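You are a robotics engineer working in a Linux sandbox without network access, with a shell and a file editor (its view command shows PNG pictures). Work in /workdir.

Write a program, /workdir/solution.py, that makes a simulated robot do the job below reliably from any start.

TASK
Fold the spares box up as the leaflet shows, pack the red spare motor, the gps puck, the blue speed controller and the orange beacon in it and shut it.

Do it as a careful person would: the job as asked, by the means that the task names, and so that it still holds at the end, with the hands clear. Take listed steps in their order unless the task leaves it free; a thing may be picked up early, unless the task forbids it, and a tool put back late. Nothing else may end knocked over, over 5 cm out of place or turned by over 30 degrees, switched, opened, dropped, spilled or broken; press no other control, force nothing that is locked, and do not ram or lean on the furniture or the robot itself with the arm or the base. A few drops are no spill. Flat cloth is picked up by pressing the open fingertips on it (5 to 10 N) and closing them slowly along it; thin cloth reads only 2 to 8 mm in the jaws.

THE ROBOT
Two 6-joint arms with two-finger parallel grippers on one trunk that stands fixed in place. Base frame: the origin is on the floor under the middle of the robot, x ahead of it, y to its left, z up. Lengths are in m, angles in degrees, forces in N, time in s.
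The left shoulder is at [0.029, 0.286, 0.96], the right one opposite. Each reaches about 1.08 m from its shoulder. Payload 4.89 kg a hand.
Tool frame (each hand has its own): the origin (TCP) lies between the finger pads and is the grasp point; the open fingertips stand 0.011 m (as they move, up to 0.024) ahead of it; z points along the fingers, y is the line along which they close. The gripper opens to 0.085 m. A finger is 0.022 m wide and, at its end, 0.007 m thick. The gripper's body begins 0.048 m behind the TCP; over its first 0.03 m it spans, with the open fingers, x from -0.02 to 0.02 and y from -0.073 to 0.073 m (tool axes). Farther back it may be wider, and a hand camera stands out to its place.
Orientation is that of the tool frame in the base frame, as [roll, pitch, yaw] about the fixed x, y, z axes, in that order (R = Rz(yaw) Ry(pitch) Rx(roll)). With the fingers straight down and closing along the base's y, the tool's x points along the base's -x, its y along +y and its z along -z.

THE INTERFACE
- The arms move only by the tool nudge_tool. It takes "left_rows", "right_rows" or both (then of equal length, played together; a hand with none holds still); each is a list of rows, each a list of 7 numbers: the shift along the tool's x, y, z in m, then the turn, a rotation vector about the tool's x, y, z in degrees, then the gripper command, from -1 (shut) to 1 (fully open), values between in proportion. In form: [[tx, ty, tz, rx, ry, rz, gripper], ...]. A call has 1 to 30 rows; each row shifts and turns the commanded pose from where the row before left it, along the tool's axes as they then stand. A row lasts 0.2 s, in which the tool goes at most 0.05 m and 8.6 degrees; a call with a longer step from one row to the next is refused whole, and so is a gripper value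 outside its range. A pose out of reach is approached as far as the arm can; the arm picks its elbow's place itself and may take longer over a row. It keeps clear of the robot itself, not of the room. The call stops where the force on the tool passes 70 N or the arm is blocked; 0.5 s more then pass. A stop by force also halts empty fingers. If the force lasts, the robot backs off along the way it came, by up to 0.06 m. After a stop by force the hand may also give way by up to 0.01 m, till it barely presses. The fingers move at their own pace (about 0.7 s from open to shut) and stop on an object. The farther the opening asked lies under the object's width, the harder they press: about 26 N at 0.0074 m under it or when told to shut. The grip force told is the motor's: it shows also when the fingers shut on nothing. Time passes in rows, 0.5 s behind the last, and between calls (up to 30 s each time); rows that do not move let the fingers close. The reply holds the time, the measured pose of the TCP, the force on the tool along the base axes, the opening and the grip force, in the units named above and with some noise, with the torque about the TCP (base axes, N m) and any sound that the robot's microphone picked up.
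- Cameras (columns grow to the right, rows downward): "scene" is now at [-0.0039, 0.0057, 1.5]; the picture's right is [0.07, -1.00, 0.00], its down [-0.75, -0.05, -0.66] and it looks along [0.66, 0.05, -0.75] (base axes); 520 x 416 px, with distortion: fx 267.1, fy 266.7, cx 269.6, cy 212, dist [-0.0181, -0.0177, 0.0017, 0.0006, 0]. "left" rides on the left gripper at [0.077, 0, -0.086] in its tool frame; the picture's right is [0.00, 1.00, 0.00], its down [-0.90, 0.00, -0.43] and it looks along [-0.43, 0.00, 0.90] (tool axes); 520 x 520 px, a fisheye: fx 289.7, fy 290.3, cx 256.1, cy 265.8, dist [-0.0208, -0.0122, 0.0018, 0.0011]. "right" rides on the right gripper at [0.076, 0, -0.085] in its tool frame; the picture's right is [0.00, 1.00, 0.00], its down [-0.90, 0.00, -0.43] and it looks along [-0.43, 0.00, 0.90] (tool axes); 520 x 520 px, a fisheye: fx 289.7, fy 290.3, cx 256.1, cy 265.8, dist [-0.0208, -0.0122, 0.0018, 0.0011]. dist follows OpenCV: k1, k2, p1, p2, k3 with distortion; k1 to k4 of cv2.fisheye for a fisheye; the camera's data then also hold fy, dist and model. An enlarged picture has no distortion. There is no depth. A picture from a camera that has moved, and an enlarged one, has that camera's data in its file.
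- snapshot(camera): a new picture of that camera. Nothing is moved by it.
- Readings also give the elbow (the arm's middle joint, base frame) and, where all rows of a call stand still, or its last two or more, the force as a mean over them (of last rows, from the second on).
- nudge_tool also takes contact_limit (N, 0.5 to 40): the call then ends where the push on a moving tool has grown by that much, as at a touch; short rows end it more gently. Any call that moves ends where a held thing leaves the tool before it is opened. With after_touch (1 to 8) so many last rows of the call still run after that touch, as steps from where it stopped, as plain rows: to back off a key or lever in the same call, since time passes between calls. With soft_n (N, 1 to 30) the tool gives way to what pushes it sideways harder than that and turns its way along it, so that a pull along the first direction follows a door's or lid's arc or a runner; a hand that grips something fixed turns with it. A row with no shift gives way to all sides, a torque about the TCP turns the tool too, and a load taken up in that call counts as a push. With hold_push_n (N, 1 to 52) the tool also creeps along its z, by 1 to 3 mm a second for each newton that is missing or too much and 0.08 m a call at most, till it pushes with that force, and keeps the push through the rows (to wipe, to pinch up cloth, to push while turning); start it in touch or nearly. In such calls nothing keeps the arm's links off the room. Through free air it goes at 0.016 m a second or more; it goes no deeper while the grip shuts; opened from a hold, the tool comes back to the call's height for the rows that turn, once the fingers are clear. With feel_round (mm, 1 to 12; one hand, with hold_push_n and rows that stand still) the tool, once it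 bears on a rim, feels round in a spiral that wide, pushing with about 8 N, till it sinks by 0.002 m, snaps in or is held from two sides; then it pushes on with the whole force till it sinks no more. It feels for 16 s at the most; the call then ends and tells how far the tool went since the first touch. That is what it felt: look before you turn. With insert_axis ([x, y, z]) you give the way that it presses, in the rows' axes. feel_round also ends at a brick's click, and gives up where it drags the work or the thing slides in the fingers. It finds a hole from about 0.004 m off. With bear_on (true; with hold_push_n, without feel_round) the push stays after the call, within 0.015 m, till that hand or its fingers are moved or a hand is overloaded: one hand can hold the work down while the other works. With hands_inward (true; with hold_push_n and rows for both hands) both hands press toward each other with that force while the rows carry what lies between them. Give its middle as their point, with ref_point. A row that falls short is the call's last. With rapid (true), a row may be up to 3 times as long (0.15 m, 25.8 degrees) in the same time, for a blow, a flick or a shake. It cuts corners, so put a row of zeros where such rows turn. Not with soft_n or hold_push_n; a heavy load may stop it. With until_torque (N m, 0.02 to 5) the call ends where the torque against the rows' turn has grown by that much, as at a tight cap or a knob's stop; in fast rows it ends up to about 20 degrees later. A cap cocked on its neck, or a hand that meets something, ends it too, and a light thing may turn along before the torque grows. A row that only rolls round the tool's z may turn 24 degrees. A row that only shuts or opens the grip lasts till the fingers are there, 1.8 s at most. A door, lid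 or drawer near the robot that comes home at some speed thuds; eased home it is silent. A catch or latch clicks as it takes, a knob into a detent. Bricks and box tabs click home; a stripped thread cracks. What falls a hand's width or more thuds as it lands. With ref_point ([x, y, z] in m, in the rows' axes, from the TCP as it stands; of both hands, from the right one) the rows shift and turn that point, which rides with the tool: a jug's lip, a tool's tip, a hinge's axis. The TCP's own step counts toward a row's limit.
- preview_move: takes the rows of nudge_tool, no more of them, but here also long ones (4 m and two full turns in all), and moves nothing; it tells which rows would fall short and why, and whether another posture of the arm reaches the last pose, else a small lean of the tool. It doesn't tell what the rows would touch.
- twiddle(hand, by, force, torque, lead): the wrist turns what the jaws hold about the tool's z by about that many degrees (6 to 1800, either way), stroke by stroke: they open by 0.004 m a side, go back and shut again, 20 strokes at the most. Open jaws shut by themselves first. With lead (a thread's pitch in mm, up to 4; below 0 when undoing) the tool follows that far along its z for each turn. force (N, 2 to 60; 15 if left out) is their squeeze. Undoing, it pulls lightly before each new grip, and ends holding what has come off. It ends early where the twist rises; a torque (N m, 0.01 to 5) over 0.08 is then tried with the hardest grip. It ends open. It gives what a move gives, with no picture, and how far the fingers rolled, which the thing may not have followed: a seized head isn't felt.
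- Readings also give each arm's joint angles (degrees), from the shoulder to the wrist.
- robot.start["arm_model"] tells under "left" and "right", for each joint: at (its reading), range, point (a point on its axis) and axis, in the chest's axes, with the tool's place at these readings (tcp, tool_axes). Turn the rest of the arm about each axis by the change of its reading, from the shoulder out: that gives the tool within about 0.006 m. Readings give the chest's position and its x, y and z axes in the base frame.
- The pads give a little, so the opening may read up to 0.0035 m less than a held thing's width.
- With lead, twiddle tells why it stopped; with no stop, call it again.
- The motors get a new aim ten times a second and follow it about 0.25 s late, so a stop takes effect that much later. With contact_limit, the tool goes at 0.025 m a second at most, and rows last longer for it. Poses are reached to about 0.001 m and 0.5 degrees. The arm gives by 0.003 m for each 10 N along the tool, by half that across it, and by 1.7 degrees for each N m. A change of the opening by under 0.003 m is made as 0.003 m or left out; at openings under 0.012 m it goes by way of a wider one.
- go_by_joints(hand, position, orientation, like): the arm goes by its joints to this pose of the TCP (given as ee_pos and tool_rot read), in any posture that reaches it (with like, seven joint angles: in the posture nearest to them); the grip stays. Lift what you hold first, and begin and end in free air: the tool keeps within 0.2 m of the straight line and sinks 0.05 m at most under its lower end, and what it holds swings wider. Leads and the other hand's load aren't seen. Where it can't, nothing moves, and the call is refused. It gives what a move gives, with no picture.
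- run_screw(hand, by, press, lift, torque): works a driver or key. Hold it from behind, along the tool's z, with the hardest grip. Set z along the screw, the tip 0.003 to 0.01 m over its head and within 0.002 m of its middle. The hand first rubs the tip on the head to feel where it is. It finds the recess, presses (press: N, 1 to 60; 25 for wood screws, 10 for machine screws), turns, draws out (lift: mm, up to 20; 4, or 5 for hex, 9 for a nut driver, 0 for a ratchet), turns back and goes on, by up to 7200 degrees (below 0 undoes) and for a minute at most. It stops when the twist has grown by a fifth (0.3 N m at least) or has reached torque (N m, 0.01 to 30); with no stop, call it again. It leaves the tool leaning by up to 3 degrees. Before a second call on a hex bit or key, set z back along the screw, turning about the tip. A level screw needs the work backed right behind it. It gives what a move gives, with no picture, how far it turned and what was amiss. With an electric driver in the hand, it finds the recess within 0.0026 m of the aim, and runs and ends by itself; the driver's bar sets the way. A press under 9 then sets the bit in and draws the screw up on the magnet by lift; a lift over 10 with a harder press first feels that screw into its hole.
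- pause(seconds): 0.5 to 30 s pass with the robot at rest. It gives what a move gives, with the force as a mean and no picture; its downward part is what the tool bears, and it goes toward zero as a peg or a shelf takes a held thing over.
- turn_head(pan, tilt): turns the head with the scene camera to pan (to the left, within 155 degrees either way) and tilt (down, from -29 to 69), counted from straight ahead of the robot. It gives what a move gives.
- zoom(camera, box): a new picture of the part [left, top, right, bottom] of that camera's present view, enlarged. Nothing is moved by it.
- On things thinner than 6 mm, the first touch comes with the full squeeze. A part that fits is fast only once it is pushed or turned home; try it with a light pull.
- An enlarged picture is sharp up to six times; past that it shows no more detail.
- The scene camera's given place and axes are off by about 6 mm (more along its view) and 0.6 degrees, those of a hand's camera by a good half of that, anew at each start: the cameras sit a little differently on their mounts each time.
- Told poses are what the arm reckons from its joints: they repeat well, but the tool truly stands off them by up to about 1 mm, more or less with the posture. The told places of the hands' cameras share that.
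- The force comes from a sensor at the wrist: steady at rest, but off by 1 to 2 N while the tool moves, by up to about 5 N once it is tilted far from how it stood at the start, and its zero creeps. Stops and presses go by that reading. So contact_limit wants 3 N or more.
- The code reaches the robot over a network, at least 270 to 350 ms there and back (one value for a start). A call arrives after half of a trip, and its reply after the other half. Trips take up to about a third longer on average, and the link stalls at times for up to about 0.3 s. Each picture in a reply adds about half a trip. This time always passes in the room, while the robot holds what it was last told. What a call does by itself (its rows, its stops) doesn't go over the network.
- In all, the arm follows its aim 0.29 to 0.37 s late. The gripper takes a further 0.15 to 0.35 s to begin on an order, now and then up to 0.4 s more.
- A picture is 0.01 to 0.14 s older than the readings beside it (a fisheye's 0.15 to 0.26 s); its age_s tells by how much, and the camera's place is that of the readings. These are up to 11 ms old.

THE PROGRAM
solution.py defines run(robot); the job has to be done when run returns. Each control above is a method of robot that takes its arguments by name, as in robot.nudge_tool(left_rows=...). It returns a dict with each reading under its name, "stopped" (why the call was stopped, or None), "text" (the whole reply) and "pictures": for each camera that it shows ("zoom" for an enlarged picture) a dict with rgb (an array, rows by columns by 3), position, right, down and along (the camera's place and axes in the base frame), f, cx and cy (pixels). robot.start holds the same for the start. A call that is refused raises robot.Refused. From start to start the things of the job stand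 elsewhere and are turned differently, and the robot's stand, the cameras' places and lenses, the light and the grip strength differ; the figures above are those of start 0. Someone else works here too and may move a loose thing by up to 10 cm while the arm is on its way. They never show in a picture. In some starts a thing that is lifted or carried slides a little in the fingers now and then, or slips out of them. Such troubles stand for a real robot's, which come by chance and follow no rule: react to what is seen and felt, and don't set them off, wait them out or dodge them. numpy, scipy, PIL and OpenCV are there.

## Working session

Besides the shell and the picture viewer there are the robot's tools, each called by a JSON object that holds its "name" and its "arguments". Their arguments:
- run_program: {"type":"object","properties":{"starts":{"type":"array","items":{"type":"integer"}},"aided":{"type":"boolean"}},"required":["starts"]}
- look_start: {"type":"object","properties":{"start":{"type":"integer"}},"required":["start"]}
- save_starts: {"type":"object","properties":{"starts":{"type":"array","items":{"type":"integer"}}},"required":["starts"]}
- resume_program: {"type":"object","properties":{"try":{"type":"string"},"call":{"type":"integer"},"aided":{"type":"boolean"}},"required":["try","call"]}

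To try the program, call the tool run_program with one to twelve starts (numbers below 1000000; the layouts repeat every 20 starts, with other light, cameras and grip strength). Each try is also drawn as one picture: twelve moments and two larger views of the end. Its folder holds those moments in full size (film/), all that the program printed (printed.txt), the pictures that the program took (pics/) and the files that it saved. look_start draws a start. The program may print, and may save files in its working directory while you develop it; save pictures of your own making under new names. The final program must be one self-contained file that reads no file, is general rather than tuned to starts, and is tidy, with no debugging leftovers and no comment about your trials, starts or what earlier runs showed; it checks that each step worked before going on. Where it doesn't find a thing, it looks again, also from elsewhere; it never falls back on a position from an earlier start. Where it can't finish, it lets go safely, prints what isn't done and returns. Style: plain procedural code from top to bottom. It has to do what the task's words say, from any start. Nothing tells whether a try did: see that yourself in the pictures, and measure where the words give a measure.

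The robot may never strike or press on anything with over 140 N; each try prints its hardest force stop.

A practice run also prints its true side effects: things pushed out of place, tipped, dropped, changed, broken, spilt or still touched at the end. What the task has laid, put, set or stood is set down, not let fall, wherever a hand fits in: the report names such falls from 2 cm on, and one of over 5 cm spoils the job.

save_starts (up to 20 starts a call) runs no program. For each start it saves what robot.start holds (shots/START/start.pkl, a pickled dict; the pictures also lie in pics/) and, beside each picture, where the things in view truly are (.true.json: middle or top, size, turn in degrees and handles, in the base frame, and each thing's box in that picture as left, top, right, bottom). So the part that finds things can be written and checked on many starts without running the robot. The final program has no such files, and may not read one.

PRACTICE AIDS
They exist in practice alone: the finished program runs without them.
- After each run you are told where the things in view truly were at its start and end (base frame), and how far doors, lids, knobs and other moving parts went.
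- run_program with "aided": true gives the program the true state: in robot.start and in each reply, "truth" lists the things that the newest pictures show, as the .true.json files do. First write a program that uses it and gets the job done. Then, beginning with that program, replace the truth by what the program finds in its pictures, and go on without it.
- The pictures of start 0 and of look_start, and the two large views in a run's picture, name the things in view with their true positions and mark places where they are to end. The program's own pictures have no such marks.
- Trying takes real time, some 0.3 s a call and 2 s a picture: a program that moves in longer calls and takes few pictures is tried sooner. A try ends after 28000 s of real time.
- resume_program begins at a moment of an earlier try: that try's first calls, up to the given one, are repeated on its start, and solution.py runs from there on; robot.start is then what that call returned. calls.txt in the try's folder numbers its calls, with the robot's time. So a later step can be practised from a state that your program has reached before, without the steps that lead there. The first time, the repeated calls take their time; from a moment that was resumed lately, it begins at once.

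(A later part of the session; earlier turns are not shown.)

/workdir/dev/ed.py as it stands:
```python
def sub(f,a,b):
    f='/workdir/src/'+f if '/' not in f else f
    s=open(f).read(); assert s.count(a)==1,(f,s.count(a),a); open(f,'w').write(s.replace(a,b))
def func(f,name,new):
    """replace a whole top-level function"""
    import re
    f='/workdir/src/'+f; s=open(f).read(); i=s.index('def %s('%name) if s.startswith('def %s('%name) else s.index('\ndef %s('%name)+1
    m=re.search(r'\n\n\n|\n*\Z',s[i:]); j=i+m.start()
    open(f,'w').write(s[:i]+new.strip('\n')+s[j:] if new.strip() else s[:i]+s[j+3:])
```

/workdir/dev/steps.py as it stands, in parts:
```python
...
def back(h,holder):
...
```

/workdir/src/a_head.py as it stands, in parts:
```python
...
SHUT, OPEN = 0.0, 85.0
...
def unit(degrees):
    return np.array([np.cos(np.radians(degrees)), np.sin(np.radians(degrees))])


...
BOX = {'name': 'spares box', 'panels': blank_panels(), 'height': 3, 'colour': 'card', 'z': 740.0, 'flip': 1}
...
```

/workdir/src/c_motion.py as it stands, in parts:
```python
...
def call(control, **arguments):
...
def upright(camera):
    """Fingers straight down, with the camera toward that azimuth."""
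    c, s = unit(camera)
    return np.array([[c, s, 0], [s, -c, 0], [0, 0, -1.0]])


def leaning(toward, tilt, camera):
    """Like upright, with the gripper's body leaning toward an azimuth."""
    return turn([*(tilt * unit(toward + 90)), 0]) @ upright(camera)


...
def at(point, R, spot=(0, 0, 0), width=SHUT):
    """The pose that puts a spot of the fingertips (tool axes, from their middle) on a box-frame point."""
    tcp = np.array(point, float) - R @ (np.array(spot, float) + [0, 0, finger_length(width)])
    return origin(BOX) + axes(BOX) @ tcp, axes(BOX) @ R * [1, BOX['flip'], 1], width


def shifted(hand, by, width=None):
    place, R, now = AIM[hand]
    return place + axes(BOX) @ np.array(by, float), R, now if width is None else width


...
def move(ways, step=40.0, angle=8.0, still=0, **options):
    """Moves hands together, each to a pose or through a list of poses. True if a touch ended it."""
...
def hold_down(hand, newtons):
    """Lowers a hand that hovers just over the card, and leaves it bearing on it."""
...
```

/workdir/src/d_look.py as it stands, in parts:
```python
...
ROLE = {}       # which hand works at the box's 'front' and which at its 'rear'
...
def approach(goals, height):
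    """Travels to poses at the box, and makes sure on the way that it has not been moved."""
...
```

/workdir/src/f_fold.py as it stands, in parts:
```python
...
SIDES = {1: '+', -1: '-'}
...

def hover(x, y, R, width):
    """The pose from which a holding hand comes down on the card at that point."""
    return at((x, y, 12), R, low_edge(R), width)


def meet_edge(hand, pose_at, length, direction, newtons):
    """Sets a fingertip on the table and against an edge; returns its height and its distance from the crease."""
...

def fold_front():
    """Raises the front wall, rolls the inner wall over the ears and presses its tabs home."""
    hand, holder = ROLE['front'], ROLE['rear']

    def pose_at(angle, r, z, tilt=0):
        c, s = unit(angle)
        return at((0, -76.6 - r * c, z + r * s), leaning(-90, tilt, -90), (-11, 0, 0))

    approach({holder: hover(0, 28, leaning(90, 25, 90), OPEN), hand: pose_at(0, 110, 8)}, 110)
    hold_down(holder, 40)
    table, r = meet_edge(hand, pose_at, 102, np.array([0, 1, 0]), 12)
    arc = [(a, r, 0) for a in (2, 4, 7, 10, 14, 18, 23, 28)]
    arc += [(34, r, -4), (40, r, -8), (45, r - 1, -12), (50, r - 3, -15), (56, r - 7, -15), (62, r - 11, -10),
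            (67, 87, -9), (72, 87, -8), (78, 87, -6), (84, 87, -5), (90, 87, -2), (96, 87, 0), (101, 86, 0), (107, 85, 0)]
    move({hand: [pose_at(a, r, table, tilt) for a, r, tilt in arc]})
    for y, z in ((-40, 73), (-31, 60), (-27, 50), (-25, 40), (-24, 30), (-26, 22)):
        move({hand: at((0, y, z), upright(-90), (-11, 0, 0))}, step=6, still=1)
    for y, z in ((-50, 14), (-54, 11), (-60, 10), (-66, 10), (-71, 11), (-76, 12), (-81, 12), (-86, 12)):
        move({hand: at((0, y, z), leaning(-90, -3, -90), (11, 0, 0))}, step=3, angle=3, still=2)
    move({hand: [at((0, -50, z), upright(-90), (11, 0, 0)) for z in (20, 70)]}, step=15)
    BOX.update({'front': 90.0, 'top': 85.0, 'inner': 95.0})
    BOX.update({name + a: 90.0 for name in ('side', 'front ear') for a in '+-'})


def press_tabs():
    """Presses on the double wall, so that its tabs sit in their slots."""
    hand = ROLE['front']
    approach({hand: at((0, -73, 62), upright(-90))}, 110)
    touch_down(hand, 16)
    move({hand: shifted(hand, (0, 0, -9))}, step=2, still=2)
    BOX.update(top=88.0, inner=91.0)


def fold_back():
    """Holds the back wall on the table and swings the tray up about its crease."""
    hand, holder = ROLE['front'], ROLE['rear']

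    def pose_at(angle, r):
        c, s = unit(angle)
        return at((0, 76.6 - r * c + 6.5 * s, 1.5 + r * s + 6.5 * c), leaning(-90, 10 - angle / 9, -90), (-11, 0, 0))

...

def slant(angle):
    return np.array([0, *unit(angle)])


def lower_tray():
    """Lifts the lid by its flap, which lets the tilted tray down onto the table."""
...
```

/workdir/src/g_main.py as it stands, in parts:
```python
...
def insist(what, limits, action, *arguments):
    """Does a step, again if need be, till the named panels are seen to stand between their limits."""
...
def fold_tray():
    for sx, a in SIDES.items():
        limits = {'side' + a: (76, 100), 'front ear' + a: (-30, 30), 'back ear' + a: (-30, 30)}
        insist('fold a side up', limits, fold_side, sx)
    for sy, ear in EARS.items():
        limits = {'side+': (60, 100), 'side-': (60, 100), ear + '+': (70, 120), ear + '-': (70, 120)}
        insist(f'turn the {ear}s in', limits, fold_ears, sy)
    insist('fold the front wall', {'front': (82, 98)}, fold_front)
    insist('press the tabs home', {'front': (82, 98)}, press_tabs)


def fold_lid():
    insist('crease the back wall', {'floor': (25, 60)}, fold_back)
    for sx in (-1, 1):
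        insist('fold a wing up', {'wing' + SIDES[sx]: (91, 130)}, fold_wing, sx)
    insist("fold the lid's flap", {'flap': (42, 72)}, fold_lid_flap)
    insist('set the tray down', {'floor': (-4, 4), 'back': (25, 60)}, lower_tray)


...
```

```bash
cd /workdir && cat > /tmp/e3.py <<'EOF'
import sys; sys.path.insert(0,'dev')
from ed import *
func('f_fold.py','slant','')
func('f_fold.py','fold_front','''
def fold_front():
    """Raises the front wall and rolls the inner wall over the ears; let go, both spring halfway back."""
    hand, holder = ROLE['front'], ROLE['rear']

    def pose_at(angle, r, z, tilt=0):
        return at(np.array([0, -76.6, z]) + r * slant(180 - angle), leaning(-90, tilt, -90), (-11, 0, 0))

    approach({holder: hover(0, 28, leaning(90, 25, 90), OPEN), hand: pose_at(0, 110, 8)}, 110)
    hold_down(holder, 40)
    table, r = meet_edge(hand, pose_at, 102, np.array([0, 1, 0]), 12) if BOX['front'] < 8 else (3, 92)
    arc = [(a, r, 0) for a in (2, 4, 7, 10, 14, 18, 23, 28)]
    arc += [(34, r, -4), (40, r, -8), (45, r - 1, -12), (50, r - 3, -15), (56, r - 7, -15), (62, r - 11, -10),
            (67, 87, -9), (72, 87, -8), (78, 87, -6), (84, 87, -5), (90, 87, -2), (96, 87, 0), (101, 86, 0),
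            (107, 85, 0)]
    move({hand: [pose_at(a, r, table, tilt) for a, r, tilt in arc]})
    for y, z in ((-40, 73), (-31, 60), (-27, 50), (-25, 40), (-24, 30), (-26, 24)):
        move({hand: at((0, y, z), upright(-90), (-11, 0, 0))}, step=6, still=1)
    call('pause', seconds=2)
    move({hand: at((0, -26, 90), upright(-90), (-11, 0, 0))}, step=8)
    BOX.update(front=50.0, top=32.0, inner=62.0)


def tuck_inner_wall():
    """Takes the half-folded wall between the fingers, stands it up and squeezes the inner wall down."""
    hand, holder, start = ROLE['front'], ROLE['rear'], min(BOX['front'], 85)

    def pose_at(angle, r, tilt, width=36, off=0):
        """The outer finger backs the wall while the other one bears on the inner wall."""
        point = np.array([0, -76.6, 1.5]) + r * slant(180 - angle) + (1.5 + off) * slant(270 - angle)
        return at(point, leaning(-90, tilt, 0), (0, width / 2, 0), width)

    approach({holder: hover(0, 115, leaning(90, 15, 90), OPEN), hand: pose_at(start, 100, 95 - start, off=6)}, 150)
    hold_down(holder, 30)
    move({hand: [pose_at(start, r, 95 - start, off=6) for r in (75, 42)]}, step=8, still=1)
    move({hand: [pose_at(a, 42, tilt) for a, tilt in np.linspace((start, 95 - start), (89, 20), 8)]}, still=1)
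    for r, tilt, width in ((36, 12, 36), (30, 6, 36), (24, 0, 33), (19, 0, 29), (15, 0, 24), (14, 0, 19), (14, 0, 15)):
        move({hand: pose_at(89.5, r, tilt, width)}, step=3, angle=3, still=1)
    try:
        move({hand: at((0, -73.2, 15), upright(0))}, step=3, still=4)
        move({hand: shifted(hand, (0, 0, -6))}, step=2, still=2)
        move({hand: shifted(hand, (0, 0, 6))}, step=2)
    finally:
        move({hand: shifted(hand, (0, 0, 0), 22)}, still=3)
    move({hand: shifted(hand, (0, 0, 60))}, step=15)
    BOX.update(front=90.0, top=88.0, inner=91.0)
    BOX.update({name + a: 90.0 for name in ('side', 'front ear') for a in '+-'})
''')
sub('f_fold.py',"""def hover(""","""def slant(angle):
    return np.array([0, *unit(angle)])


def hover(""")
sub('f_fold.py',"""    BOX.update(top=88.0, inner=91.0)

""","""
""")
sub('g_main.py',"""    insist('fold the front wall', {'front': (82, 98)}, fold_front)
    insist('press the tabs home', {'front': (82, 98)}, press_tabs)
""","""    insist('fold the front wall', {'front': (35, 100), 'top': (10, 100), 'inner': (40, 130)}, fold_front)
    insist('tuck the inner wall in', {'front': (80, 100)}, tuck_inner_wall)
    insist('press the tabs home', {'front': (80, 100)}, press_tabs)
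""")
sub('g_main.py',"""        insist('fold a wing up', {'wing' + SIDES[sx]: (91, 130)}, fold_wing, sx)
    insist("fold the lid's flap", {'flap': (42, 72)}, fold_lid_flap)
""","""        insist('fold a wing up', {**tilted, 'wing' + SIDES[sx]: (91, 130)}, fold_wing, sx)
    insist("fold the lid's flap", {**tilted, 'flap': (42, 72)}, fold_lid_flap)
""")
sub('g_main.py',"""    insist('crease the back wall', {'floor': (25, 60)}, fold_back)
""","""    tilted = {'floor': (25, 60)}
    insist('crease the back wall', tilted, fold_back)
""")
EOF
python3 /tmp/e3.py; cat dev/b.sh; sh dev/b.sh; python3 dev/mock.py | tail -5; grep -n "def press_tabs" -A9 src/f_fold.py
```

```text
cd /workdir; cat src/[a-g]_*.py > final.py; cat final.py dev/wrap.py $1 > solution.py; python3 -m py_compile solution.py; python3 -m pyflakes final.py 2>/dev/null; date; wc -l final.py
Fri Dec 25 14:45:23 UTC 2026
1333 final.py
518 90 []
feel 16; aside 22; slide 12; side 36; side 36; ears 41; ears 41; front 38; tabs 10; back 30; wing 37; wing 37; flap 34; lower 20; [38. 35.]pack 28; [-28.  29.]pack 26; [ 38. -25.]pack 26; [-28. -29.]pack 26; shut 52; 572.5 197
518 -65 []
feel 15; aside 22; slide 12; side 36; side 36; ears 41; ears 41; front 38; tabs 10; back 30; wing 37; wing 37; flap 34; lower 20; [38. 35.]pack 26; [-28.  29.]pack 25; [ 38. -25.]pack 28; [-28. -29.]pack 30; shut 52; 573.3999999999999 198
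127:def press_tabs():
128-    """Presses on the double wall, so that its tabs sit in their slots."""
129-    hand = ROLE['front']
130-    approach({hand: at((0, -73, 62), upright(-90))}, 110)
131-    touch_down(hand, 16)
132-    move({hand: shifted(hand, (0, 0, -9))}, step=2, still=2)
133-
134-
135-def fold_back():
136-    """Holds the back wall on the table and swings the tray up about its crease."""
```

{"name": "run_program", "arguments": {"starts": [8,11,10,13,14,15,16,17,18,0], "aided": true}}

```text
start 8: the program ran to its end; ended at 591 s after 280 calls; force stops 0; side effects: none; picture: runs/042_start8/film.png
truly, at the start (base frame, m): spares box middle [0.57, 0.116, 0.741], turned 8.0 degrees; red spare motor middle [0.592, -0.108, 0.751], turned -3.0 degrees; spares box inside top [0.569, 0.117, 0.743], turned 8.0 degrees; gps puck middle [0.759, -0.136, 0.749], turned 88.0 degrees; blue speed controller middle [0.745, 0.323, 0.748], turned -34.0 degrees; orange beacon middle [0.756, 0.1, 0.749], turned -1.0 degrees; spares box right lid wing middle [0.647, 0.329, 0.741], turned to 0.0 degrees (shut 90.0, open 0.0); spares box lid flap middle [0.53, 0.402, 0.741], turned to 0.0 degrees (shut 90.0, open 0.0); spares box lid middle [0.543, 0.311, 0.741], turned to 0.0 degrees (shut 90.0, open 0.0); spares box right back ear middle [0.671, 0.231, 0.741], turned to 0.0 degrees (shut 90.0, open 0.0); spares box inner wall middle [0.591, -0.039, 0.741], turned to 0.0 degrees (shut 90.0, open 0.0); spares box wall top middle [0.587, -0.012, 0.741], turned to -0.0 degrees (shut 90.0, open 0.0); spares box back wall middle [0.556, 0.216, 0.741], turned to 0.0 degrees (shut 90.0, open 0.0); spares box left front ear middle [0.468, -0.002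, 0.741], turned to -0.0 degrees (shut 90.0, open 0.0); spares box front wall middle [0.583, 0.015, 0.741], turned to -0.0 degrees (shut 90.0, open 0.0); spares box left lid wing middle [0.438, 0.3, 0.741], turned to 0.0 degrees (shut 90.0, open 0.0)
truly, at the end (base frame, m): spares box middle [0.521, -0.073, 0.742], turned 0.0 degrees; red spare motor middle [0.652, -0.235, 0.751], turned -1.0 degrees; spares box inside top [0.521, -0.071, 0.743], turned 0.0 degrees; gps puck middle [0.759, -0.136, 0.749], turned 88.0 degrees; blue speed controller middle [0.745, 0.323, 0.748], turned -34.0 degrees; orange beacon middle [0.756, 0.1, 0.749], turned -1.0 degrees; spares box wall top middle [0.52, -0.179, 0.784], turned to 45.0 degrees (shut 90.0, open 0.0); spares box lid flap middle [0.524, 0.216, 0.742], turned to 0.1 degrees (shut 90.0, open 0.0); spares box inner wall middle [0.52, -0.155, 0.794], turned to 67.1 degrees (shut 90.0, open 0.0); spares box front wall middle [0.52, -0.165, 0.761], turned to 52.1 degrees (shut 90.0, open 0.0); spares box left front ear middle [0.457, -0.147, 0.767], turned to 87.8 degrees (shut 90.0, open 0.0); spares box left lid wing middle [0.417, 0.129, 0.742], turned to 0.1 degrees (shut 90.0, open 0.0); spares box lid middle [0.523, 0.125, 0.741], turned to 0.0 degrees (shut 90.0, open 0.0); spares box left side middle [0.428, -0.072, 0.766], turned to 87.2 degrees (shut 90.0, open 0.0); spares box right lid wing middle [0.629, 0.127, 0.742], turned to 0.1 degrees (shut 90.0, open 0.0); orange push-on propeller middle [0.557, 0.725, 0.761], turned 0.0 degrees
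truly, parts that move: spares box right lid wing turns from 90 (shut) to 0 (open) degrees: 0 at the start, 0 to 0.2 on the way, 0.1 at the end; spares box lid flap turns from 90 (shut) to 0 (open) degrees: 0 at the start, 0 to 0.2 on the way, 0.1 at the end; spares box lid turns from 90 (shut) to 0 (open) degrees: 0 at the start, -0.1 to 0.9 on the way, 0 at the end; spares box right back ear turns from 90 (shut) to 0 (open) degrees: 0 at the start, -24.7 to 148.6 on the way, 85.9 at the end; spares box inner wall turns from 90 (shut) to 0 (open) degrees: 0 at the start, 0 to 112.8 on the way, 67.1 at the end; spares box wall top turns from 90 (shut) to 0 (open) degrees: -0 at the start, -0.1 to 78.6 on the way, 45 at the end; spares box back wall turns from 90 (shut) to 0 (open) degrees: 0 at the start, -0.5 to 1.8 on the way, -0 at the end; spares box left front ear turns from 90 (shut) to 0 (open) degrees: -0 at the start, -27.9 to 150.8 on the way, 87.8 at the end
[25] While making room: the grip missed the red spare motor.
[190] It did not work to tuck the inner wall in.
[220] It did not work to tuck the inner wall in.
[250] It did not work to tuck the inner wall in.
[279] It did not work to tuck the inner wall in.
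[279] Stopped: could not tuck the inner wall in. Not done: fold the tray, fold the lid, pack the spares, shut the box.
end t 591.0

start 11: the program ran to its end; ended at 467 s after 214 calls; force stops 0; side effects: none; picture: runs/042_start11/film.png
truly, at the start (base frame, m): spares box middle [0.499, 0.129, 0.741], turned 162.0 degrees; red spare motor middle [0.45, -0.218, 0.751], turned 9.0 degrees; spares box inside top [0.499, 0.127, 0.743], turned 162.0 degrees; gps puck middle [0.676, -0.16, 0.749], turned 94.0 degrees; blue speed controller middle [0.567, 0.379, 0.748], turned -26.0 degrees; orange beacon middle [0.707, 0.331, 0.749], turned -47.0 degrees; spares box inner wall middle [0.549, 0.277, 0.741], turned to -0.0 degrees (shut 90.0, open 0.0); spares box wall top middle [0.54, 0.251, 0.741], turned to -0.0 degrees (shut 90.0, open 0.0); spares box left lid wing middle [0.536, -0.095, 0.741], turned to 0.0 degrees (shut 90.0, open 0.0); spares box right front ear middle [0.421, 0.263, 0.741], turned to -0.0 degrees (shut 90.0, open 0.0); spares box front wall middle [0.531, 0.225, 0.741], turned to -0.0 degrees (shut 90.0, open 0.0); spares box left back ear middle [0.577, -0.003, 0.741], turned to 0.0 degrees (shut 90.0, open 0.0); spares box lid middle [0.437, -0.058, 0.741], turned to -0.0 degrees (shut 90.0, open 0.0); spares box back wall middle [0.467, 0.033, 0.741], turned to -0.0 degrees (shut 90.0, open 0.0); spares box lid flap middle [0.408, -0.145, 0.741], turned to 0.0 degrees (shut 90.0, open 0.0); spares box left front ear middle [0.642, 0.189, 0.741], turned to -0.0 degrees (shut 90.0, open 0.0)
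truly, at the end (base frame, m): spares box middle [0.521, 0.139, 0.741], turned 180.0 degrees; red spare motor middle [0.45, -0.218, 0.751], turned 9.0 degrees; spares box inside top [0.521, 0.137, 0.743], turned 180.0 degrees; gps puck middle [0.676, -0.16, 0.749], turned 94.0 degrees; blue speed controller middle [0.567, 0.379, 0.748], turned -26.0 degrees; orange beacon middle [0.707, 0.331, 0.749], turned -47.0 degrees; spares box inner wall middle [0.521, 0.229, 0.806], turned to 18.4 degrees (shut 90.0, open 0.0); spares box wall top middle [0.521, 0.245, 0.783], turned to 56.9 degrees (shut 90.0, open 0.0); spares box right front ear middle [0.457, 0.213, 0.768], turned to 88.2 degrees (shut 90.0, open 0.0); spares box front wall middle [0.521, 0.231, 0.761], turned to 51.6 degrees (shut 90.0, open 0.0); spares box left front ear middle [0.585, 0.213, 0.767], turned to 86.6 degrees (shut 90.0, open 0.0); spares box right side middle [0.428, 0.139, 0.766], turned to 86.3 degrees (shut 90.0, open 0.0); spares box lid flap middle [0.521, -0.15, 0.742], turned to 0.1 degrees (shut 90.0, open 0.0); spares box left side middle [0.614, 0.138, 0.766], turned to 87.0 degrees (shut 90.0, open 0.0); spares box right back ear middle [0.455, 0.065, 0.768], turned to 87.8 degrees (shut 90.0, open 0.0); orange push-on propeller middle [0.557, 0.725, 0.761], turned 0.0 degrees
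truly, parts that move: spares box inner wall turns from 90 (shut) to 0 (open) degrees: -0 at the start, -0 to 38 on the way, 18.4 at the end; spares box wall top turns from 90 (shut) to 0 (open) degrees: -0 at the start, -0 to 98.9 on the way, 56.9 at the end; spares box left lid wing turns from 90 (shut) to 0 (open) degrees: 0 at the start, 0 to 0.2 on the way, 0.1 at the end; spares box right front ear turns from 90 (shut) to 0 (open) degrees: -0 at the start, -26.1 to 151.5 on the way, 88.2 at the end; spares box front wall turns from 90 (shut) to 0 (open) degrees: -0 at the start, -0.2 to 90.9 on the way, 51.6 at the end; spares box left back ear turns from 90 (shut) to 0 (open) degrees: 0 at the start, -27.9 to 149.4 on the way, 86.7 at the end; spares box lid turns from 90 (shut) to 0 (open) degrees: -0 at the start, -0.1 to 0.8 on the way, -0.1 at the end; spares box back wall turns from 90 (shut) to 0 (open) degrees: -0 at the start, -0.6 to 0.2 on the way, 0.1 at the end
[144] It did not work to fold the front wall.
[167] It did not work to fold the front wall.
[190] It did not work to fold the front wall.
[213] It did not work to fold the front wall.
[213] Stopped: could not fold the front wall. Not done: fold the tray, fold the lid, pack the spares, shut the box.
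end t 466.4

start 10: the program ran to its end; ended at 482 s after 229 calls; force stops 0; side effects: none; picture: runs/042_start10/film.png
truly, at the start (base frame, m): spares box middle [0.6, 0.118, 0.741], turned -166.0 degrees; red spare motor middle [0.47, -0.177, 0.751], turned 29.0 degrees; spares box inside top [0.6, 0.117, 0.743], turned -166.0 degrees; gps puck middle [0.548, -0.283, 0.749], turned 141.0 degrees; blue speed controller middle [0.792, 0.065, 0.748], turned 31.0 degrees; orange beacon middle [0.722, 0.331, 0.749], turned -89.0 degrees; spares box left front ear middle [0.687, 0.246, 0.741], turned to -0.0 degrees (shut 90.0, open 0.0); spares box lid flap middle [0.67, -0.162, 0.741], turned to 0.0 degrees (shut 90.0, open 0.0); spares box inner wall middle [0.562, 0.27, 0.741], turned to 0.0 degrees (shut 90.0, open 0.0); spares box wall top middle [0.568, 0.244, 0.741], turned to -0.0 degrees (shut 90.0, open 0.0); gps mast middle [0.877, 0.617, 0.79], turned 90.0 degrees; spares box front wall middle [0.575, 0.216, 0.741], turned to -0.0 degrees (shut 90.0, open 0.0); spares box right lid wing middle [0.546, -0.102, 0.741], turned to 0.0 degrees (shut 90.0, open 0.0); gold thumb nut middle [0.812, 0.615, 0.759], turned 90.0 degrees; spares box lid middle [0.647, -0.073, 0.741], turned to 0.0 degrees (shut 90.0, open 0.0); spares box left side middle [0.712, 0.146, 0.741], turned to 0.0 degrees (shut 90.0, open 0.0)
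truly, at the end (base frame, m): spares box middle [0.575, 0.096, 0.741], turned -180.0 degrees; red spare motor middle [0.449, -0.23, 0.751], turned 28.0 degrees; spares box inside top [0.575, 0.094, 0.743], turned -180.0 degrees; gps puck middle [0.548, -0.283, 0.749], turned 141.0 degrees; blue speed controller middle [0.724, -0.245, 0.748], turned 31.0 degrees; orange beacon middle [0.722, 0.331, 0.749], turned -89.0 degrees; spares box inner wall middle [0.575, 0.187, 0.806], turned to 18.2 degrees (shut 90.0, open 0.0); spares box wall top middle [0.575, 0.202, 0.783], turned to 56.9 degrees (shut 90.0, open 0.0); spares box right front ear middle [0.511, 0.17, 0.768], turned to 87.3 degrees (shut 90.0, open 0.0); spares box front wall middle [0.575, 0.188, 0.761], turned to 51.4 degrees (shut 90.0, open 0.0); spares box lid flap middle [0.577, -0.193, 0.742], turned to 0.1 degrees (shut 90.0, open 0.0); spares box left front ear middle [0.639, 0.171, 0.768], turned to 86.6 degrees (shut 90.0, open 0.0); spares box right side middle [0.482, 0.096, 0.766], turned to 86.4 degrees (shut 90.0, open 0.0); spares box right lid wing middle [0.471, -0.105, 0.742], turned to 0.1 degrees (shut 90.0, open 0.0); orange push-on propeller middle [0.607, 0.675, 0.761], turned 0.0 degrees; spares box lid middle [0.576, -0.101, 0.742], turned to -0.1 degrees (shut 90.0, open 0.0)
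truly, parts that move: spares box left front ear turns from 90 (shut) to 0 (open) degrees: -0 at the start, -27.9 to 149.4 on the way, 86.6 at the end; spares box lid flap turns from 90 (shut) to 0 (open) degrees: 0 at the start, 0 to 0.1 on the way, 0.1 at the end; spares box inner wall turns from 90 (shut) to 0 (open) degrees: 0 at the start, 0 to 37.7 on the way, 18.2 at the end; spares box wall top turns from 90 (shut) to 0 (open) degrees: -0 at the start, -0 to 98.7 on the way, 56.9 at the end; spares box front wall turns from 90 (shut) to 0 (open) degrees: -0 at the start, -0.2 to 90.7 on the way, 51.4 at the end; spares box right lid wing turns from 90 (shut) to 0 (open) degrees: 0 at the start, 0 to 0.1 on the way, 0.1 at the end; spares box lid turns from 90 (shut) to 0 (open) degrees: 0 at the start, -0.1 to 0.9 on the way, -0.1 at the end; spares box left side turns from 90 (shut) to 0 (open) degrees: 0 at the start, 0 to 146.6 on the way, 86.9 at the end
[159] It did not work to fold the front wall.
[182] It did not work to fold the front wall.
[205] It did not work to fold the front wall.
[228] It did not work to fold the front wall.
[228] Stopped: could not fold the front wall. Not done: fold the tray, fold the lid, pack the spares, shut the box.
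end t 482.1

start 13: the program ran to its end; ended at 551 s after 257 calls; force stops 0; side effects: none; picture: runs/042_start13/film.png
truly, at the start (base frame, m): spares box middle [0.471, -0.061, 0.741], turned 152.0 degrees; red spare motor middle [0.615, -0.274, 0.751], turned 179.0 degrees; spares box inside top [0.47, -0.062, 0.743], turned 152.0 degrees; gps puck middle [0.662, -0.348, 0.749], turned -4.0 degrees; blue speed controller middle [0.458, 0.191, 0.748], turned -98.0 degrees; orange beacon middle [0.543, 0.186, 0.749], turned 132.0 degrees; spares box inner wall middle [0.544, 0.078, 0.741], turned to -0.0 degrees (shut 90.0, open 0.0); spares box wall top middle [0.531, 0.053, 0.741], turned to -0.0 degrees (shut 90.0, open 0.0); spares box front wall middle [0.518, 0.029, 0.741], turned to -0.0 degrees (shut 90.0, open 0.0); spares box right front ear middle [0.416, 0.084, 0.741], turned to -0.0 degrees (shut 90.0, open 0.0); spares box left front ear middle [0.621, -0.024, 0.741], turned to -0.0 degrees (shut 90.0, open 0.0); box leaflet middle [0.812, -0.006, 0.873], turned -79.0 degrees; spares box right side middle [0.368, -0.007, 0.741], turned to 0.0 degrees (shut 90.0, open 0.0); spares box left side middle [0.574, -0.115, 0.741], turned to 0.0 degrees (shut 90.0, open 0.0); spares box left back ear middle [0.527, -0.204, 0.741], turned to 0.0 degrees (shut 90.0, open 0.0); spares box left lid wing middle [0.471, -0.287, 0.741], turned to 0.0 degrees (shut 90.0, open 0.0)
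truly, at the end (base frame, m): spares box middle [0.508, 0.034, 0.741], turned 180.0 degrees; red spare motor middle [0.581, -0.332, 0.751], turned 180.0 degrees; spares box inside top [0.508, 0.033, 0.743], turned 180.0 degrees; gps puck middle [0.662, -0.348, 0.749], turned -4.0 degrees; blue speed controller middle [0.367, 0.22, 0.748], turned -98.0 degrees; orange beacon middle [0.521, -0.386, 0.749], turned 131.0 degrees; spares box lid flap middle [0.506, -0.255, 0.742], turned to 0.2 degrees (shut 90.0, open 0.0); orange push-on propeller middle [0.507, 0.575, 0.761], turned 0.0 degrees; green push-on propeller middle [0.557, 0.575, 0.761], turned 0.0 degrees; green push-on propeller middle [0.607, 0.575, 0.761], turned 0.0 degrees; spares box inner wall middle [0.508, 0.125, 0.806], turned to 17.6 degrees (shut 90.0, open 0.0); spares box wall top middle [0.508, 0.14, 0.783], turned to 56.9 degrees (shut 90.0, open 0.0); spares box right lid wing middle [0.401, -0.166, 0.742], turned to 0.3 degrees (shut 90.0, open 0.0); spares box lid middle [0.507, -0.163, 0.742], turned to -0.1 degrees (shut 90.0, open 0.0); orange push-on propeller middle [0.657, 0.575, 0.761], turned 0.0 degrees; propeller board middle [0.647, 0.575, 0.754], turned -90.0 degrees
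truly, parts that move: spares box inner wall turns from 90 (shut) to 0 (open) degrees: -0 at the start, -0 to 36.8 on the way, 17.6 at the end; spares box wall top turns from 90 (shut) to 0 (open) degrees: -0 at the start, -0.1 to 99 on the way, 56.9 at the end; spares box front wall turns from 90 (shut) to 0 (open) degrees: -0 at the start, -0.1 to 90.7 on the way, 51.6 at the end; spares box right front ear turns from 90 (shut) to 0 (open) degrees: -0 at the start, -28.7 to 149.7 on the way, 87.1 at the end; spares box left front ear turns from 90 (shut) to 0 (open) degrees: -0 at the start, -27.9 to 151.3 on the way, 88.2 at the end; spares box right side turns from 90 (shut) to 0 (open) degrees: 0 at the start, 0 to 147 on the way, 87.2 at the end; spares box left side turns from 90 (shut) to 0 (open) degrees: 0 at the start, 0 to 146.3 on the way, 86.7 at the end; spares box left back ear turns from 90 (shut) to 0 (open) degrees: 0 at the start, -27.9 to 150.6 on the way, 87.6 at the end
[187] It did not work to fold the front wall.
[210] It did not work to fold the front wall.
[233] It did not work to fold the front wall.
[256] It did not work to fold the front wall.
[256] Stopped: could not fold the front wall. Not done: fold the tray, fold the lid, pack the spares, shut the box.
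end t 551.0

start 14: the program ran to its end; ended at 461 s after 225 calls; force stops 0; side effects: none; picture: runs/042_start14/film.png
truly, at the start (base frame, m): spares box middle [0.47, 0.108, 0.741], turned -164.0 degrees; red spare motor middle [0.415, -0.203, 0.751], turned -156.0 degrees; spares box inside top [0.47, 0.106, 0.743], turned -164.0 degrees; gps puck middle [0.704, -0.019, 0.749], turned -48.0 degrees; blue speed controller middle [0.432, 0.338, 0.748], turned -117.0 degrees; orange beacon middle [0.587, 0.344, 0.749], turned 146.0 degrees; spares box lid flap middle [0.548, -0.17, 0.741], turned to 0.0 degrees (shut 90.0, open 0.0); spares box lid middle [0.523, -0.082, 0.741], turned to 0.0 degrees (shut 90.0, open 0.0); spares box left lid wing middle [0.626, -0.056, 0.741], turned to 0.0 degrees (shut 90.0, open 0.0); spares box right lid wing middle [0.422, -0.113, 0.741], turned to 0.0 degrees (shut 90.0, open 0.0); spares box back wall middle [0.497, 0.01, 0.741], turned to -0.0 degrees (shut 90.0, open 0.0); spares box left back ear middle [0.609, 0.042, 0.741], turned to 0.0 degrees (shut 90.0, open 0.0); spares box right back ear middle [0.385, -0.02, 0.741], turned to 0.0 degrees (shut 90.0, open 0.0); box leaflet middle [0.868, -0.02, 0.873], turned -89.0 degrees; spares box left front ear middle [0.554, 0.238, 0.741], turned to -0.0 degrees (shut 90.0, open 0.0); spares box left side middle [0.582, 0.139, 0.741], turned to 0.0 degrees (shut 90.0, open 0.0)
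truly, at the end (base frame, m): spares box middle [0.506, 0.07, 0.741], turned -179.0 degrees; red spare motor middle [0.38, -0.238, 0.751], turned -156.0 degrees; spares box inside top [0.506, 0.068, 0.743], turned -179.0 degrees; gps puck middle [0.704, -0.019, 0.749], turned -48.0 degrees; blue speed controller middle [0.432, 0.338, 0.748], turned -117.0 degrees; orange beacon middle [0.587, 0.344, 0.749], turned 146.0 degrees; spares box inner wall middle [0.505, 0.161, 0.806], turned to 18.1 degrees (shut 90.0, open 0.0); spares box wall top middle [0.505, 0.176, 0.783], turned to 56.4 degrees (shut 90.0, open 0.0); spares box lid flap middle [0.509, -0.219, 0.742], turned to 0.1 degrees (shut 90.0, open 0.0); spares box front wall middle [0.505, 0.162, 0.761], turned to 51.4 degrees (shut 90.0, open 0.0); spares box right front ear middle [0.442, 0.145, 0.767], turned to 86.3 degrees (shut 90.0, open 0.0); spares box left front ear middle [0.569, 0.145, 0.768], turned to 87.6 degrees (shut 90.0, open 0.0); spares box right lid wing middle [0.402, -0.131, 0.742], turned to 0.1 degrees (shut 90.0, open 0.0); spares box lid middle [0.508, -0.127, 0.742], turned to -0.1 degrees (shut 90.0, open 0.0); spares box right side middle [0.413, 0.069, 0.766], turned to 87.6 degrees (shut 90.0, open 0.0); orange push-on propeller middle [0.507, 0.725, 0.761], turned 0.0 degrees
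truly, parts that move: spares box lid flap turns from 90 (shut) to 0 (open) degrees: 0 at the start, 0 to 0.1 on the way, 0.1 at the end; spares box lid turns from 90 (shut) to 0 (open) degrees: 0 at the start, -0.1 to 0.9 on the way, -0.1 at the end; spares box left lid wing turns from 90 (shut) to 0 (open) degrees: 0 at the start, 0 to 0.1 on the way, 0.1 at the end; spares box right lid wing turns from 90 (shut) to 0 (open) degrees: 0 at the start, 0 to 0.1 on the way, 0.1 at the end; spares box back wall turns from 90 (shut) to 0 (open) degrees: -0 at the start, -0.7 to 0.2 on the way, 0.1 at the end; spares box left back ear turns from 90 (shut) to 0 (open) degrees: 0 at the start, -23.4 to 149.2 on the way, 86.5 at the end; spares box right back ear turns from 90 (shut) to 0 (open) degrees: 0 at the start, -31.8 to 148.7 on the way, 86.3 at the end; spares box left front ear turns from 90 (shut) to 0 (open) degrees: -0 at the start, -23.4 to 150.6 on the way, 87.6 at the end
[155] It did not work to fold the front wall.
[178] It did not work to fold the front wall.
[201] It did not work to fold the front wall.
[224] It did not work to fold the front wall.
[224] Stopped: could not fold the front wall. Not done: fold the tray, fold the lid, pack the spares, shut the box.
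end t 461.2

start 15: the program ran to its end; ended at 487 s after 234 calls; force stops 0; side effects: none; picture: runs/042_start15/film.png
truly, at the start (base frame, m): spares box middle [0.502, -0.008, 0.741], turned 151.0 degrees; red spare motor middle [0.713, -0.204, 0.751], turned 39.0 degrees; spares box inside top [0.501, -0.009, 0.743], turned 151.0 degrees; gps puck middle [0.638, -0.186, 0.749], turned -41.0 degrees; blue speed controller middle [0.683, 0.219, 0.748], turned -36.0 degrees; orange beacon middle [0.708, 0.128, 0.749], turned 16.0 degrees; spares box inner wall middle [0.577, 0.13, 0.741], turned to 0.0 degrees (shut 90.0, open 0.0); spares box wall top middle [0.564, 0.106, 0.741], turned to -0.0 degrees (shut 90.0, open 0.0); spares box front wall middle [0.55, 0.081, 0.741], turned to -0.0 degrees (shut 90.0, open 0.0); spares box right front ear middle [0.449, 0.138, 0.741], turned to -0.0 degrees (shut 90.0, open 0.0); spares box right side middle [0.4, 0.048, 0.741], turned to 0.0 degrees (shut 90.0, open 0.0); spares box left front ear middle [0.653, 0.027, 0.741], turned to -0.0 degrees (shut 90.0, open 0.0); spares box left back ear middle [0.555, -0.152, 0.741], turned to 0.0 degrees (shut 90.0, open 0.0); spares box left lid wing middle [0.498, -0.234, 0.741], turned to 0.0 degrees (shut 90.0, open 0.0); spares box left side middle [0.604, -0.063, 0.741], turned to 0.0 degrees (shut 90.0, open 0.0); spares box back wall middle [0.453, -0.096, 0.741], turned to -0.0 degrees (shut 90.0, open 0.0)
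truly, at the end (base frame, m): spares box middle [0.506, 0.034, 0.741], turned -180.0 degrees; red spare motor middle [0.713, -0.204, 0.751], turned 39.0 degrees; spares box inside top [0.506, 0.032, 0.743], turned -180.0 degrees; gps puck middle [0.624, -0.317, 0.749], turned -41.0 degrees; blue speed controller middle [0.683, 0.219, 0.748], turned -36.0 degrees; orange beacon middle [0.708, 0.128, 0.749], turned 16.0 degrees; spares box lid flap middle [0.506, -0.255, 0.742], turned to 0.2 degrees (shut 90.0, open 0.0); orange push-on propeller middle [0.507, 0.575, 0.761], turned 0.0 degrees; green push-on propeller middle [0.557, 0.575, 0.761], turned 0.0 degrees; green push-on propeller middle [0.607, 0.575, 0.761], turned 0.0 degrees; spares box inner wall middle [0.506, 0.124, 0.805], turned to 19.3 degrees (shut 90.0, open 0.0); spares box wall top middle [0.506, 0.14, 0.783], turned to 57.0 degrees (shut 90.0, open 0.0); spares box right lid wing middle [0.4, -0.167, 0.742], turned to 0.2 degrees (shut 90.0, open 0.0); spares box lid middle [0.506, -0.164, 0.742], turned to -0.1 degrees (shut 90.0, open 0.0); orange push-on propeller middle [0.657, 0.575, 0.761], turned 0.0 degrees; propeller board middle [0.647, 0.575, 0.754], turned -90.0 degrees
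truly, parts that move: spares box inner wall turns from 90 (shut) to 0 (open) degrees: 0 at the start, 0 to 39.7 on the way, 19.3 at the end; spares box wall top turns from 90 (shut) to 0 (open) degrees: -0 at the start, -0 to 98.9 on the way, 57 at the end; spares box front wall turns from 90 (shut) to 0 (open) degrees: -0 at the start, -0.2 to 90.7 on the way, 51.5 at the end; spares box right front ear turns from 90 (shut) to 0 (open) degrees: -0 at the start, -27.1 to 150.6 on the way, 87.4 at the end; spares box right side turns from 90 (shut) to 0 (open) degrees: 0 at the start, 0 to 145.9 on the way, 86.5 at the end; spares box left front ear turns from 90 (shut) to 0 (open) degrees: -0 at the start, -25.2 to 151.2 on the way, 87.7 at the end; spares box left back ear turns from 90 (shut) to 0 (open) degrees: 0 at the start, -25.2 to 147.7 on the way, 85.6 at the end; spares box left lid wing turns from 90 (shut) to 0 (open) degrees: 0 at the start, 0 to 0.1 on the way, 0.1 at the end
[164] It did not work to fold the front wall.
[187] It did not work to fold the front wall.
[210] It did not work to fold the front wall.
[233] It did not work to fold the front wall.
[233] Stopped: could not fold the front wall. Not done: fold the tray, fold the lid, pack the spares, shut the box.
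end t 486.4

start 16: the program ran to its end; ended at 849 s after 383 calls; force stops 0; side effects: none; picture: runs/042_start16/film.png
truly, at the start (base frame, m): spares box middle [0.478, -0.025, 0.741], turned -171.0 degrees; red spare motor middle [0.672, -0.267, 0.751], turned -15.0 degrees; spares box inside top [0.479, -0.026, 0.743], turned -171.0 degrees; gps puck middle [0.781, -0.37, 0.749], turned -140.0 degrees; blue speed controller middle [0.699, 0.09, 0.748], turned -141.0 degrees; orange beacon middle [0.695, -0.042, 0.749], turned 178.0 degrees; spares box lid flap middle [0.526, -0.31, 0.741], turned to 0.0 degrees (shut 90.0, open 0.0); spares box left lid wing middle [0.616, -0.205, 0.741], turned to 0.0 degrees (shut 90.0, open 0.0); spares box left front ear middle [0.576, 0.095, 0.741], turned to -0.0 degrees (shut 90.0, open 0.0); spares box wall top middle [0.457, 0.103, 0.741], turned to -0.0 degrees (shut 90.0, open 0.0); spares box inner wall middle [0.453, 0.13, 0.741], turned to -0.0 degrees (shut 90.0, open 0.0); spares box front wall middle [0.462, 0.075, 0.741], turned to -0.0 degrees (shut 90.0, open 0.0); spares box lid middle [0.511, -0.219, 0.741], turned to 0.0 degrees (shut 90.0, open 0.0); spares box left side middle [0.593, -0.006, 0.741], turned to 0.0 degrees (shut 90.0, open 0.0); light switch rocker middle [0.986, -0.45, 1.193], turned to 7.0 degrees (shut -7.0, open 7.0); spares box right front ear middle [0.347, 0.057, 0.741], turned to -0.0 degrees (shut 90.0, open 0.0)
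truly, at the end (base frame, m): spares box middle [0.511, 0.034, 0.741], turned 180.0 degrees; spares box inside top [0.511, 0.032, 0.743], turned 180.0 degrees; orange push-on propeller middle [0.507, 0.575, 0.761], turned 0.0 degrees; green push-on propeller middle [0.557, 0.575, 0.761], turned 0.0 degrees; green push-on propeller middle [0.607, 0.575, 0.761], turned 0.0 degrees; orange push-on propeller middle [0.657, 0.575, 0.761], turned 0.0 degrees; spares box wall top middle [0.511, 0.107, 0.791], turned to 85.7 degrees (shut 90.0, open 0.0); propeller board middle [0.647, 0.575, 0.754], turned -90.0 degrees; gold thumb nut middle [0.712, 0.515, 0.759], turned 90.0 degrees; spares box front wall middle [0.511, 0.111, 0.766], turned to 89.4 degrees (shut 90.0, open 0.0); spares box inner wall middle [0.511, 0.103, 0.767], turned to 93.5 degrees (shut 90.0, open 0.0); spares box lid flap middle [0.511, 0.099, 0.769], turned to 86.7 degrees (shut 90.0, open 0.0); gps mast middle [0.777, 0.517, 0.79], turned 90.0 degrees; gold thumb nut middle [0.712, 0.573, 0.759], turned 90.0 degrees; spares box back wall middle [0.511, -0.044, 0.766], turned to 87.5 degrees (shut 90.0, open 0.0); spares box lid middle [0.511, 0.027, 0.79], turned to 93.0 degrees (shut 90.0, open 0.0)
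truly, parts that move: spares box lid flap turns from 90 (shut) to 0 (open) degrees: 0 at the start, 0 to 97.8 on the way, 86.7 at the end; spares box left lid wing turns from 90 (shut) to 0 (open) degrees: 0 at the start, 0 to 171.7 on the way, 101.5 at the end; spares box left front ear turns from 90 (shut) to 0 (open) degrees: -0 at the start, -27.9 to 147.6 on the way, 89.6 at the end; spares box wall top turns from 90 (shut) to 0 (open) degrees: -0 at the start, -0 to 98.7 on the way, 85.7 at the end; spares box inner wall turns from 90 (shut) to 0 (open) degrees: -0 at the start, -0 to 108.3 on the way, 93.5 at the end; spares box front wall turns from 90 (shut) to 0 (open) degrees: -0 at the start, -0.2 to 90.7 on the way, 89.4 at the end; spares box lid turns from 90 (shut) to 0 (open) degrees: 0 at the start, -0.1 to 93 on the way, 93 at the end; spares box left side turns from 90 (shut) to 0 (open) degrees: 0 at the start, 0 to 146.7 on the way, 89 at the end
[173] It did not work to tuck the inner wall in.
end t 849.2

start 17: the program ran to its end; ended at 442 s after 205 calls; force stops 0; side effects: none; picture: runs/042_start17/film.png
truly, at the start (base frame, m): spares box middle [0.498, 0.089, 0.741], turned -166.0 degrees; red spare motor middle [0.705, -0.241, 0.751], turned 53.0 degrees; spares box inside top [0.499, 0.088, 0.743], turned -166.0 degrees; gps puck middle [0.762, -0.132, 0.749], turned -42.0 degrees; blue speed controller middle [0.546, 0.338, 0.748], turned 80.0 degrees; orange beacon middle [0.667, 0.279, 0.749], turned -153.0 degrees; spares box left front ear middle [0.586, 0.217, 0.741], turned to -0.0 degrees (shut 90.0, open 0.0); spares box lid flap middle [0.569, -0.191, 0.741], turned to 0.0 degrees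 (shut 90.0, open 0.0); spares box inner wall middle [0.46, 0.241, 0.741], turned to -0.0 degrees (shut 90.0, open 0.0); spares box wall top middle [0.467, 0.214, 0.741], turned to -0.0 degrees (shut 90.0, open 0.0); spares box lid middle [0.546, -0.102, 0.741], turned to 0.0 degrees (shut 90.0, open 0.0); spares box front wall middle [0.474, 0.187, 0.741], turned to -0.0 degrees (shut 90.0, open 0.0); spares box left side middle [0.611, 0.118, 0.741], turned to 0.0 degrees (shut 90.0, open 0.0); spares box left lid wing middle [0.65, -0.079, 0.741], turned to 0.0 degrees (shut 90.0, open 0.0); spares box right lid wing middle [0.445, -0.131, 0.741], turned to 0.0 degrees (shut 90.0, open 0.0); spares box back wall middle [0.523, -0.009, 0.741], turned to -0.0 degrees (shut 90.0, open 0.0)
truly, at the end (base frame, m): spares box middle [0.52, 0.07, 0.741], turned -179.0 degrees; red spare motor middle [0.705, -0.241, 0.751], turned 53.0 degrees; spares box inside top [0.52, 0.068, 0.743], turned -179.0 degrees; gps puck middle [0.762, -0.132, 0.749], turned -42.0 degrees; blue speed controller middle [0.546, 0.338, 0.748], turned 80.0 degrees; orange beacon middle [0.667, 0.279, 0.749], turned -153.0 degrees; spares box inner wall middle [0.518, 0.161, 0.806], turned to 16.8 degrees (shut 90.0, open 0.0); spares box wall top middle [0.517, 0.176, 0.783], turned to 56.6 degrees (shut 90.0, open 0.0); spares box lid flap middle [0.525, -0.219, 0.742], turned to 0.1 degrees (shut 90.0, open 0.0); spares box front wall middle [0.518, 0.162, 0.761], turned to 51.5 degrees (shut 90.0, open 0.0); spares box right front ear middle [0.455, 0.143, 0.767], turned to 87.4 degrees (shut 90.0, open 0.0); spares box left front ear middle [0.582, 0.146, 0.768], turned to 87.5 degrees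 (shut 90.0, open 0.0); spares box right lid wing middle [0.418, -0.133, 0.742], turned to 0.1 degrees (shut 90.0, open 0.0); spares box lid middle [0.524, -0.127, 0.742], turned to -0.1 degrees (shut 90.0, open 0.0); spares box right side middle [0.427, 0.068, 0.766], turned to 87.1 degrees (shut 90.0, open 0.0); spares box left lid wing middle [0.629, -0.128, 0.742], turned to 0.1 degrees (shut 90.0, open 0.0)
truly, parts that move: spares box left front ear turns from 90 (shut) to 0 (open) degrees: -0 at the start, -23.2 to 150.1 on the way, 87.5 at the end; spares box lid flap turns from 90 (shut) to 0 (open) degrees: 0 at the start, 0 to 0.1 on the way, 0.1 at the end; spares box inner wall turns from 90 (shut) to 0 (open) degrees: -0 at the start, -0 to 35.4 on the way, 16.8 at the end; spares box wall top turns from 90 (shut) to 0 (open) degrees: -0 at the start, -0 to 98.8 on the way, 56.6 at the end; spares box lid turns from 90 (shut) to 0 (open) degrees: 0 at the start, -0.1 to 0.9 on the way, -0.1 at the end; spares box front wall turns from 90 (shut) to 0 (open) degrees: -0 at the start, -0.2 to 90.8 on the way, 51.5 at the end; spares box left side turns from 90 (shut) to 0 (open) degrees: 0 at the start, 0 to 144.5 on the way, 85.6 at the end; spares box left lid wing turns from 90 (shut) to 0 (open) degrees: 0 at the start, 0 to 0.1 on the way, 0.1 at the end
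[135] It did not work to fold the front wall.
[158] It did not work to fold the front wall.
[181] It did not work to fold the front wall.
[204] It did not work to fold the front wall.
[204] Stopped: could not fold the front wall. Not done: fold the tray, fold the lid, pack the spares, shut the box.
end t 442.1

start 18: the program ran to its end; ended at 1099 s after 491 calls; force stops 0; side effects: none; picture: runs/042_start18/film.png
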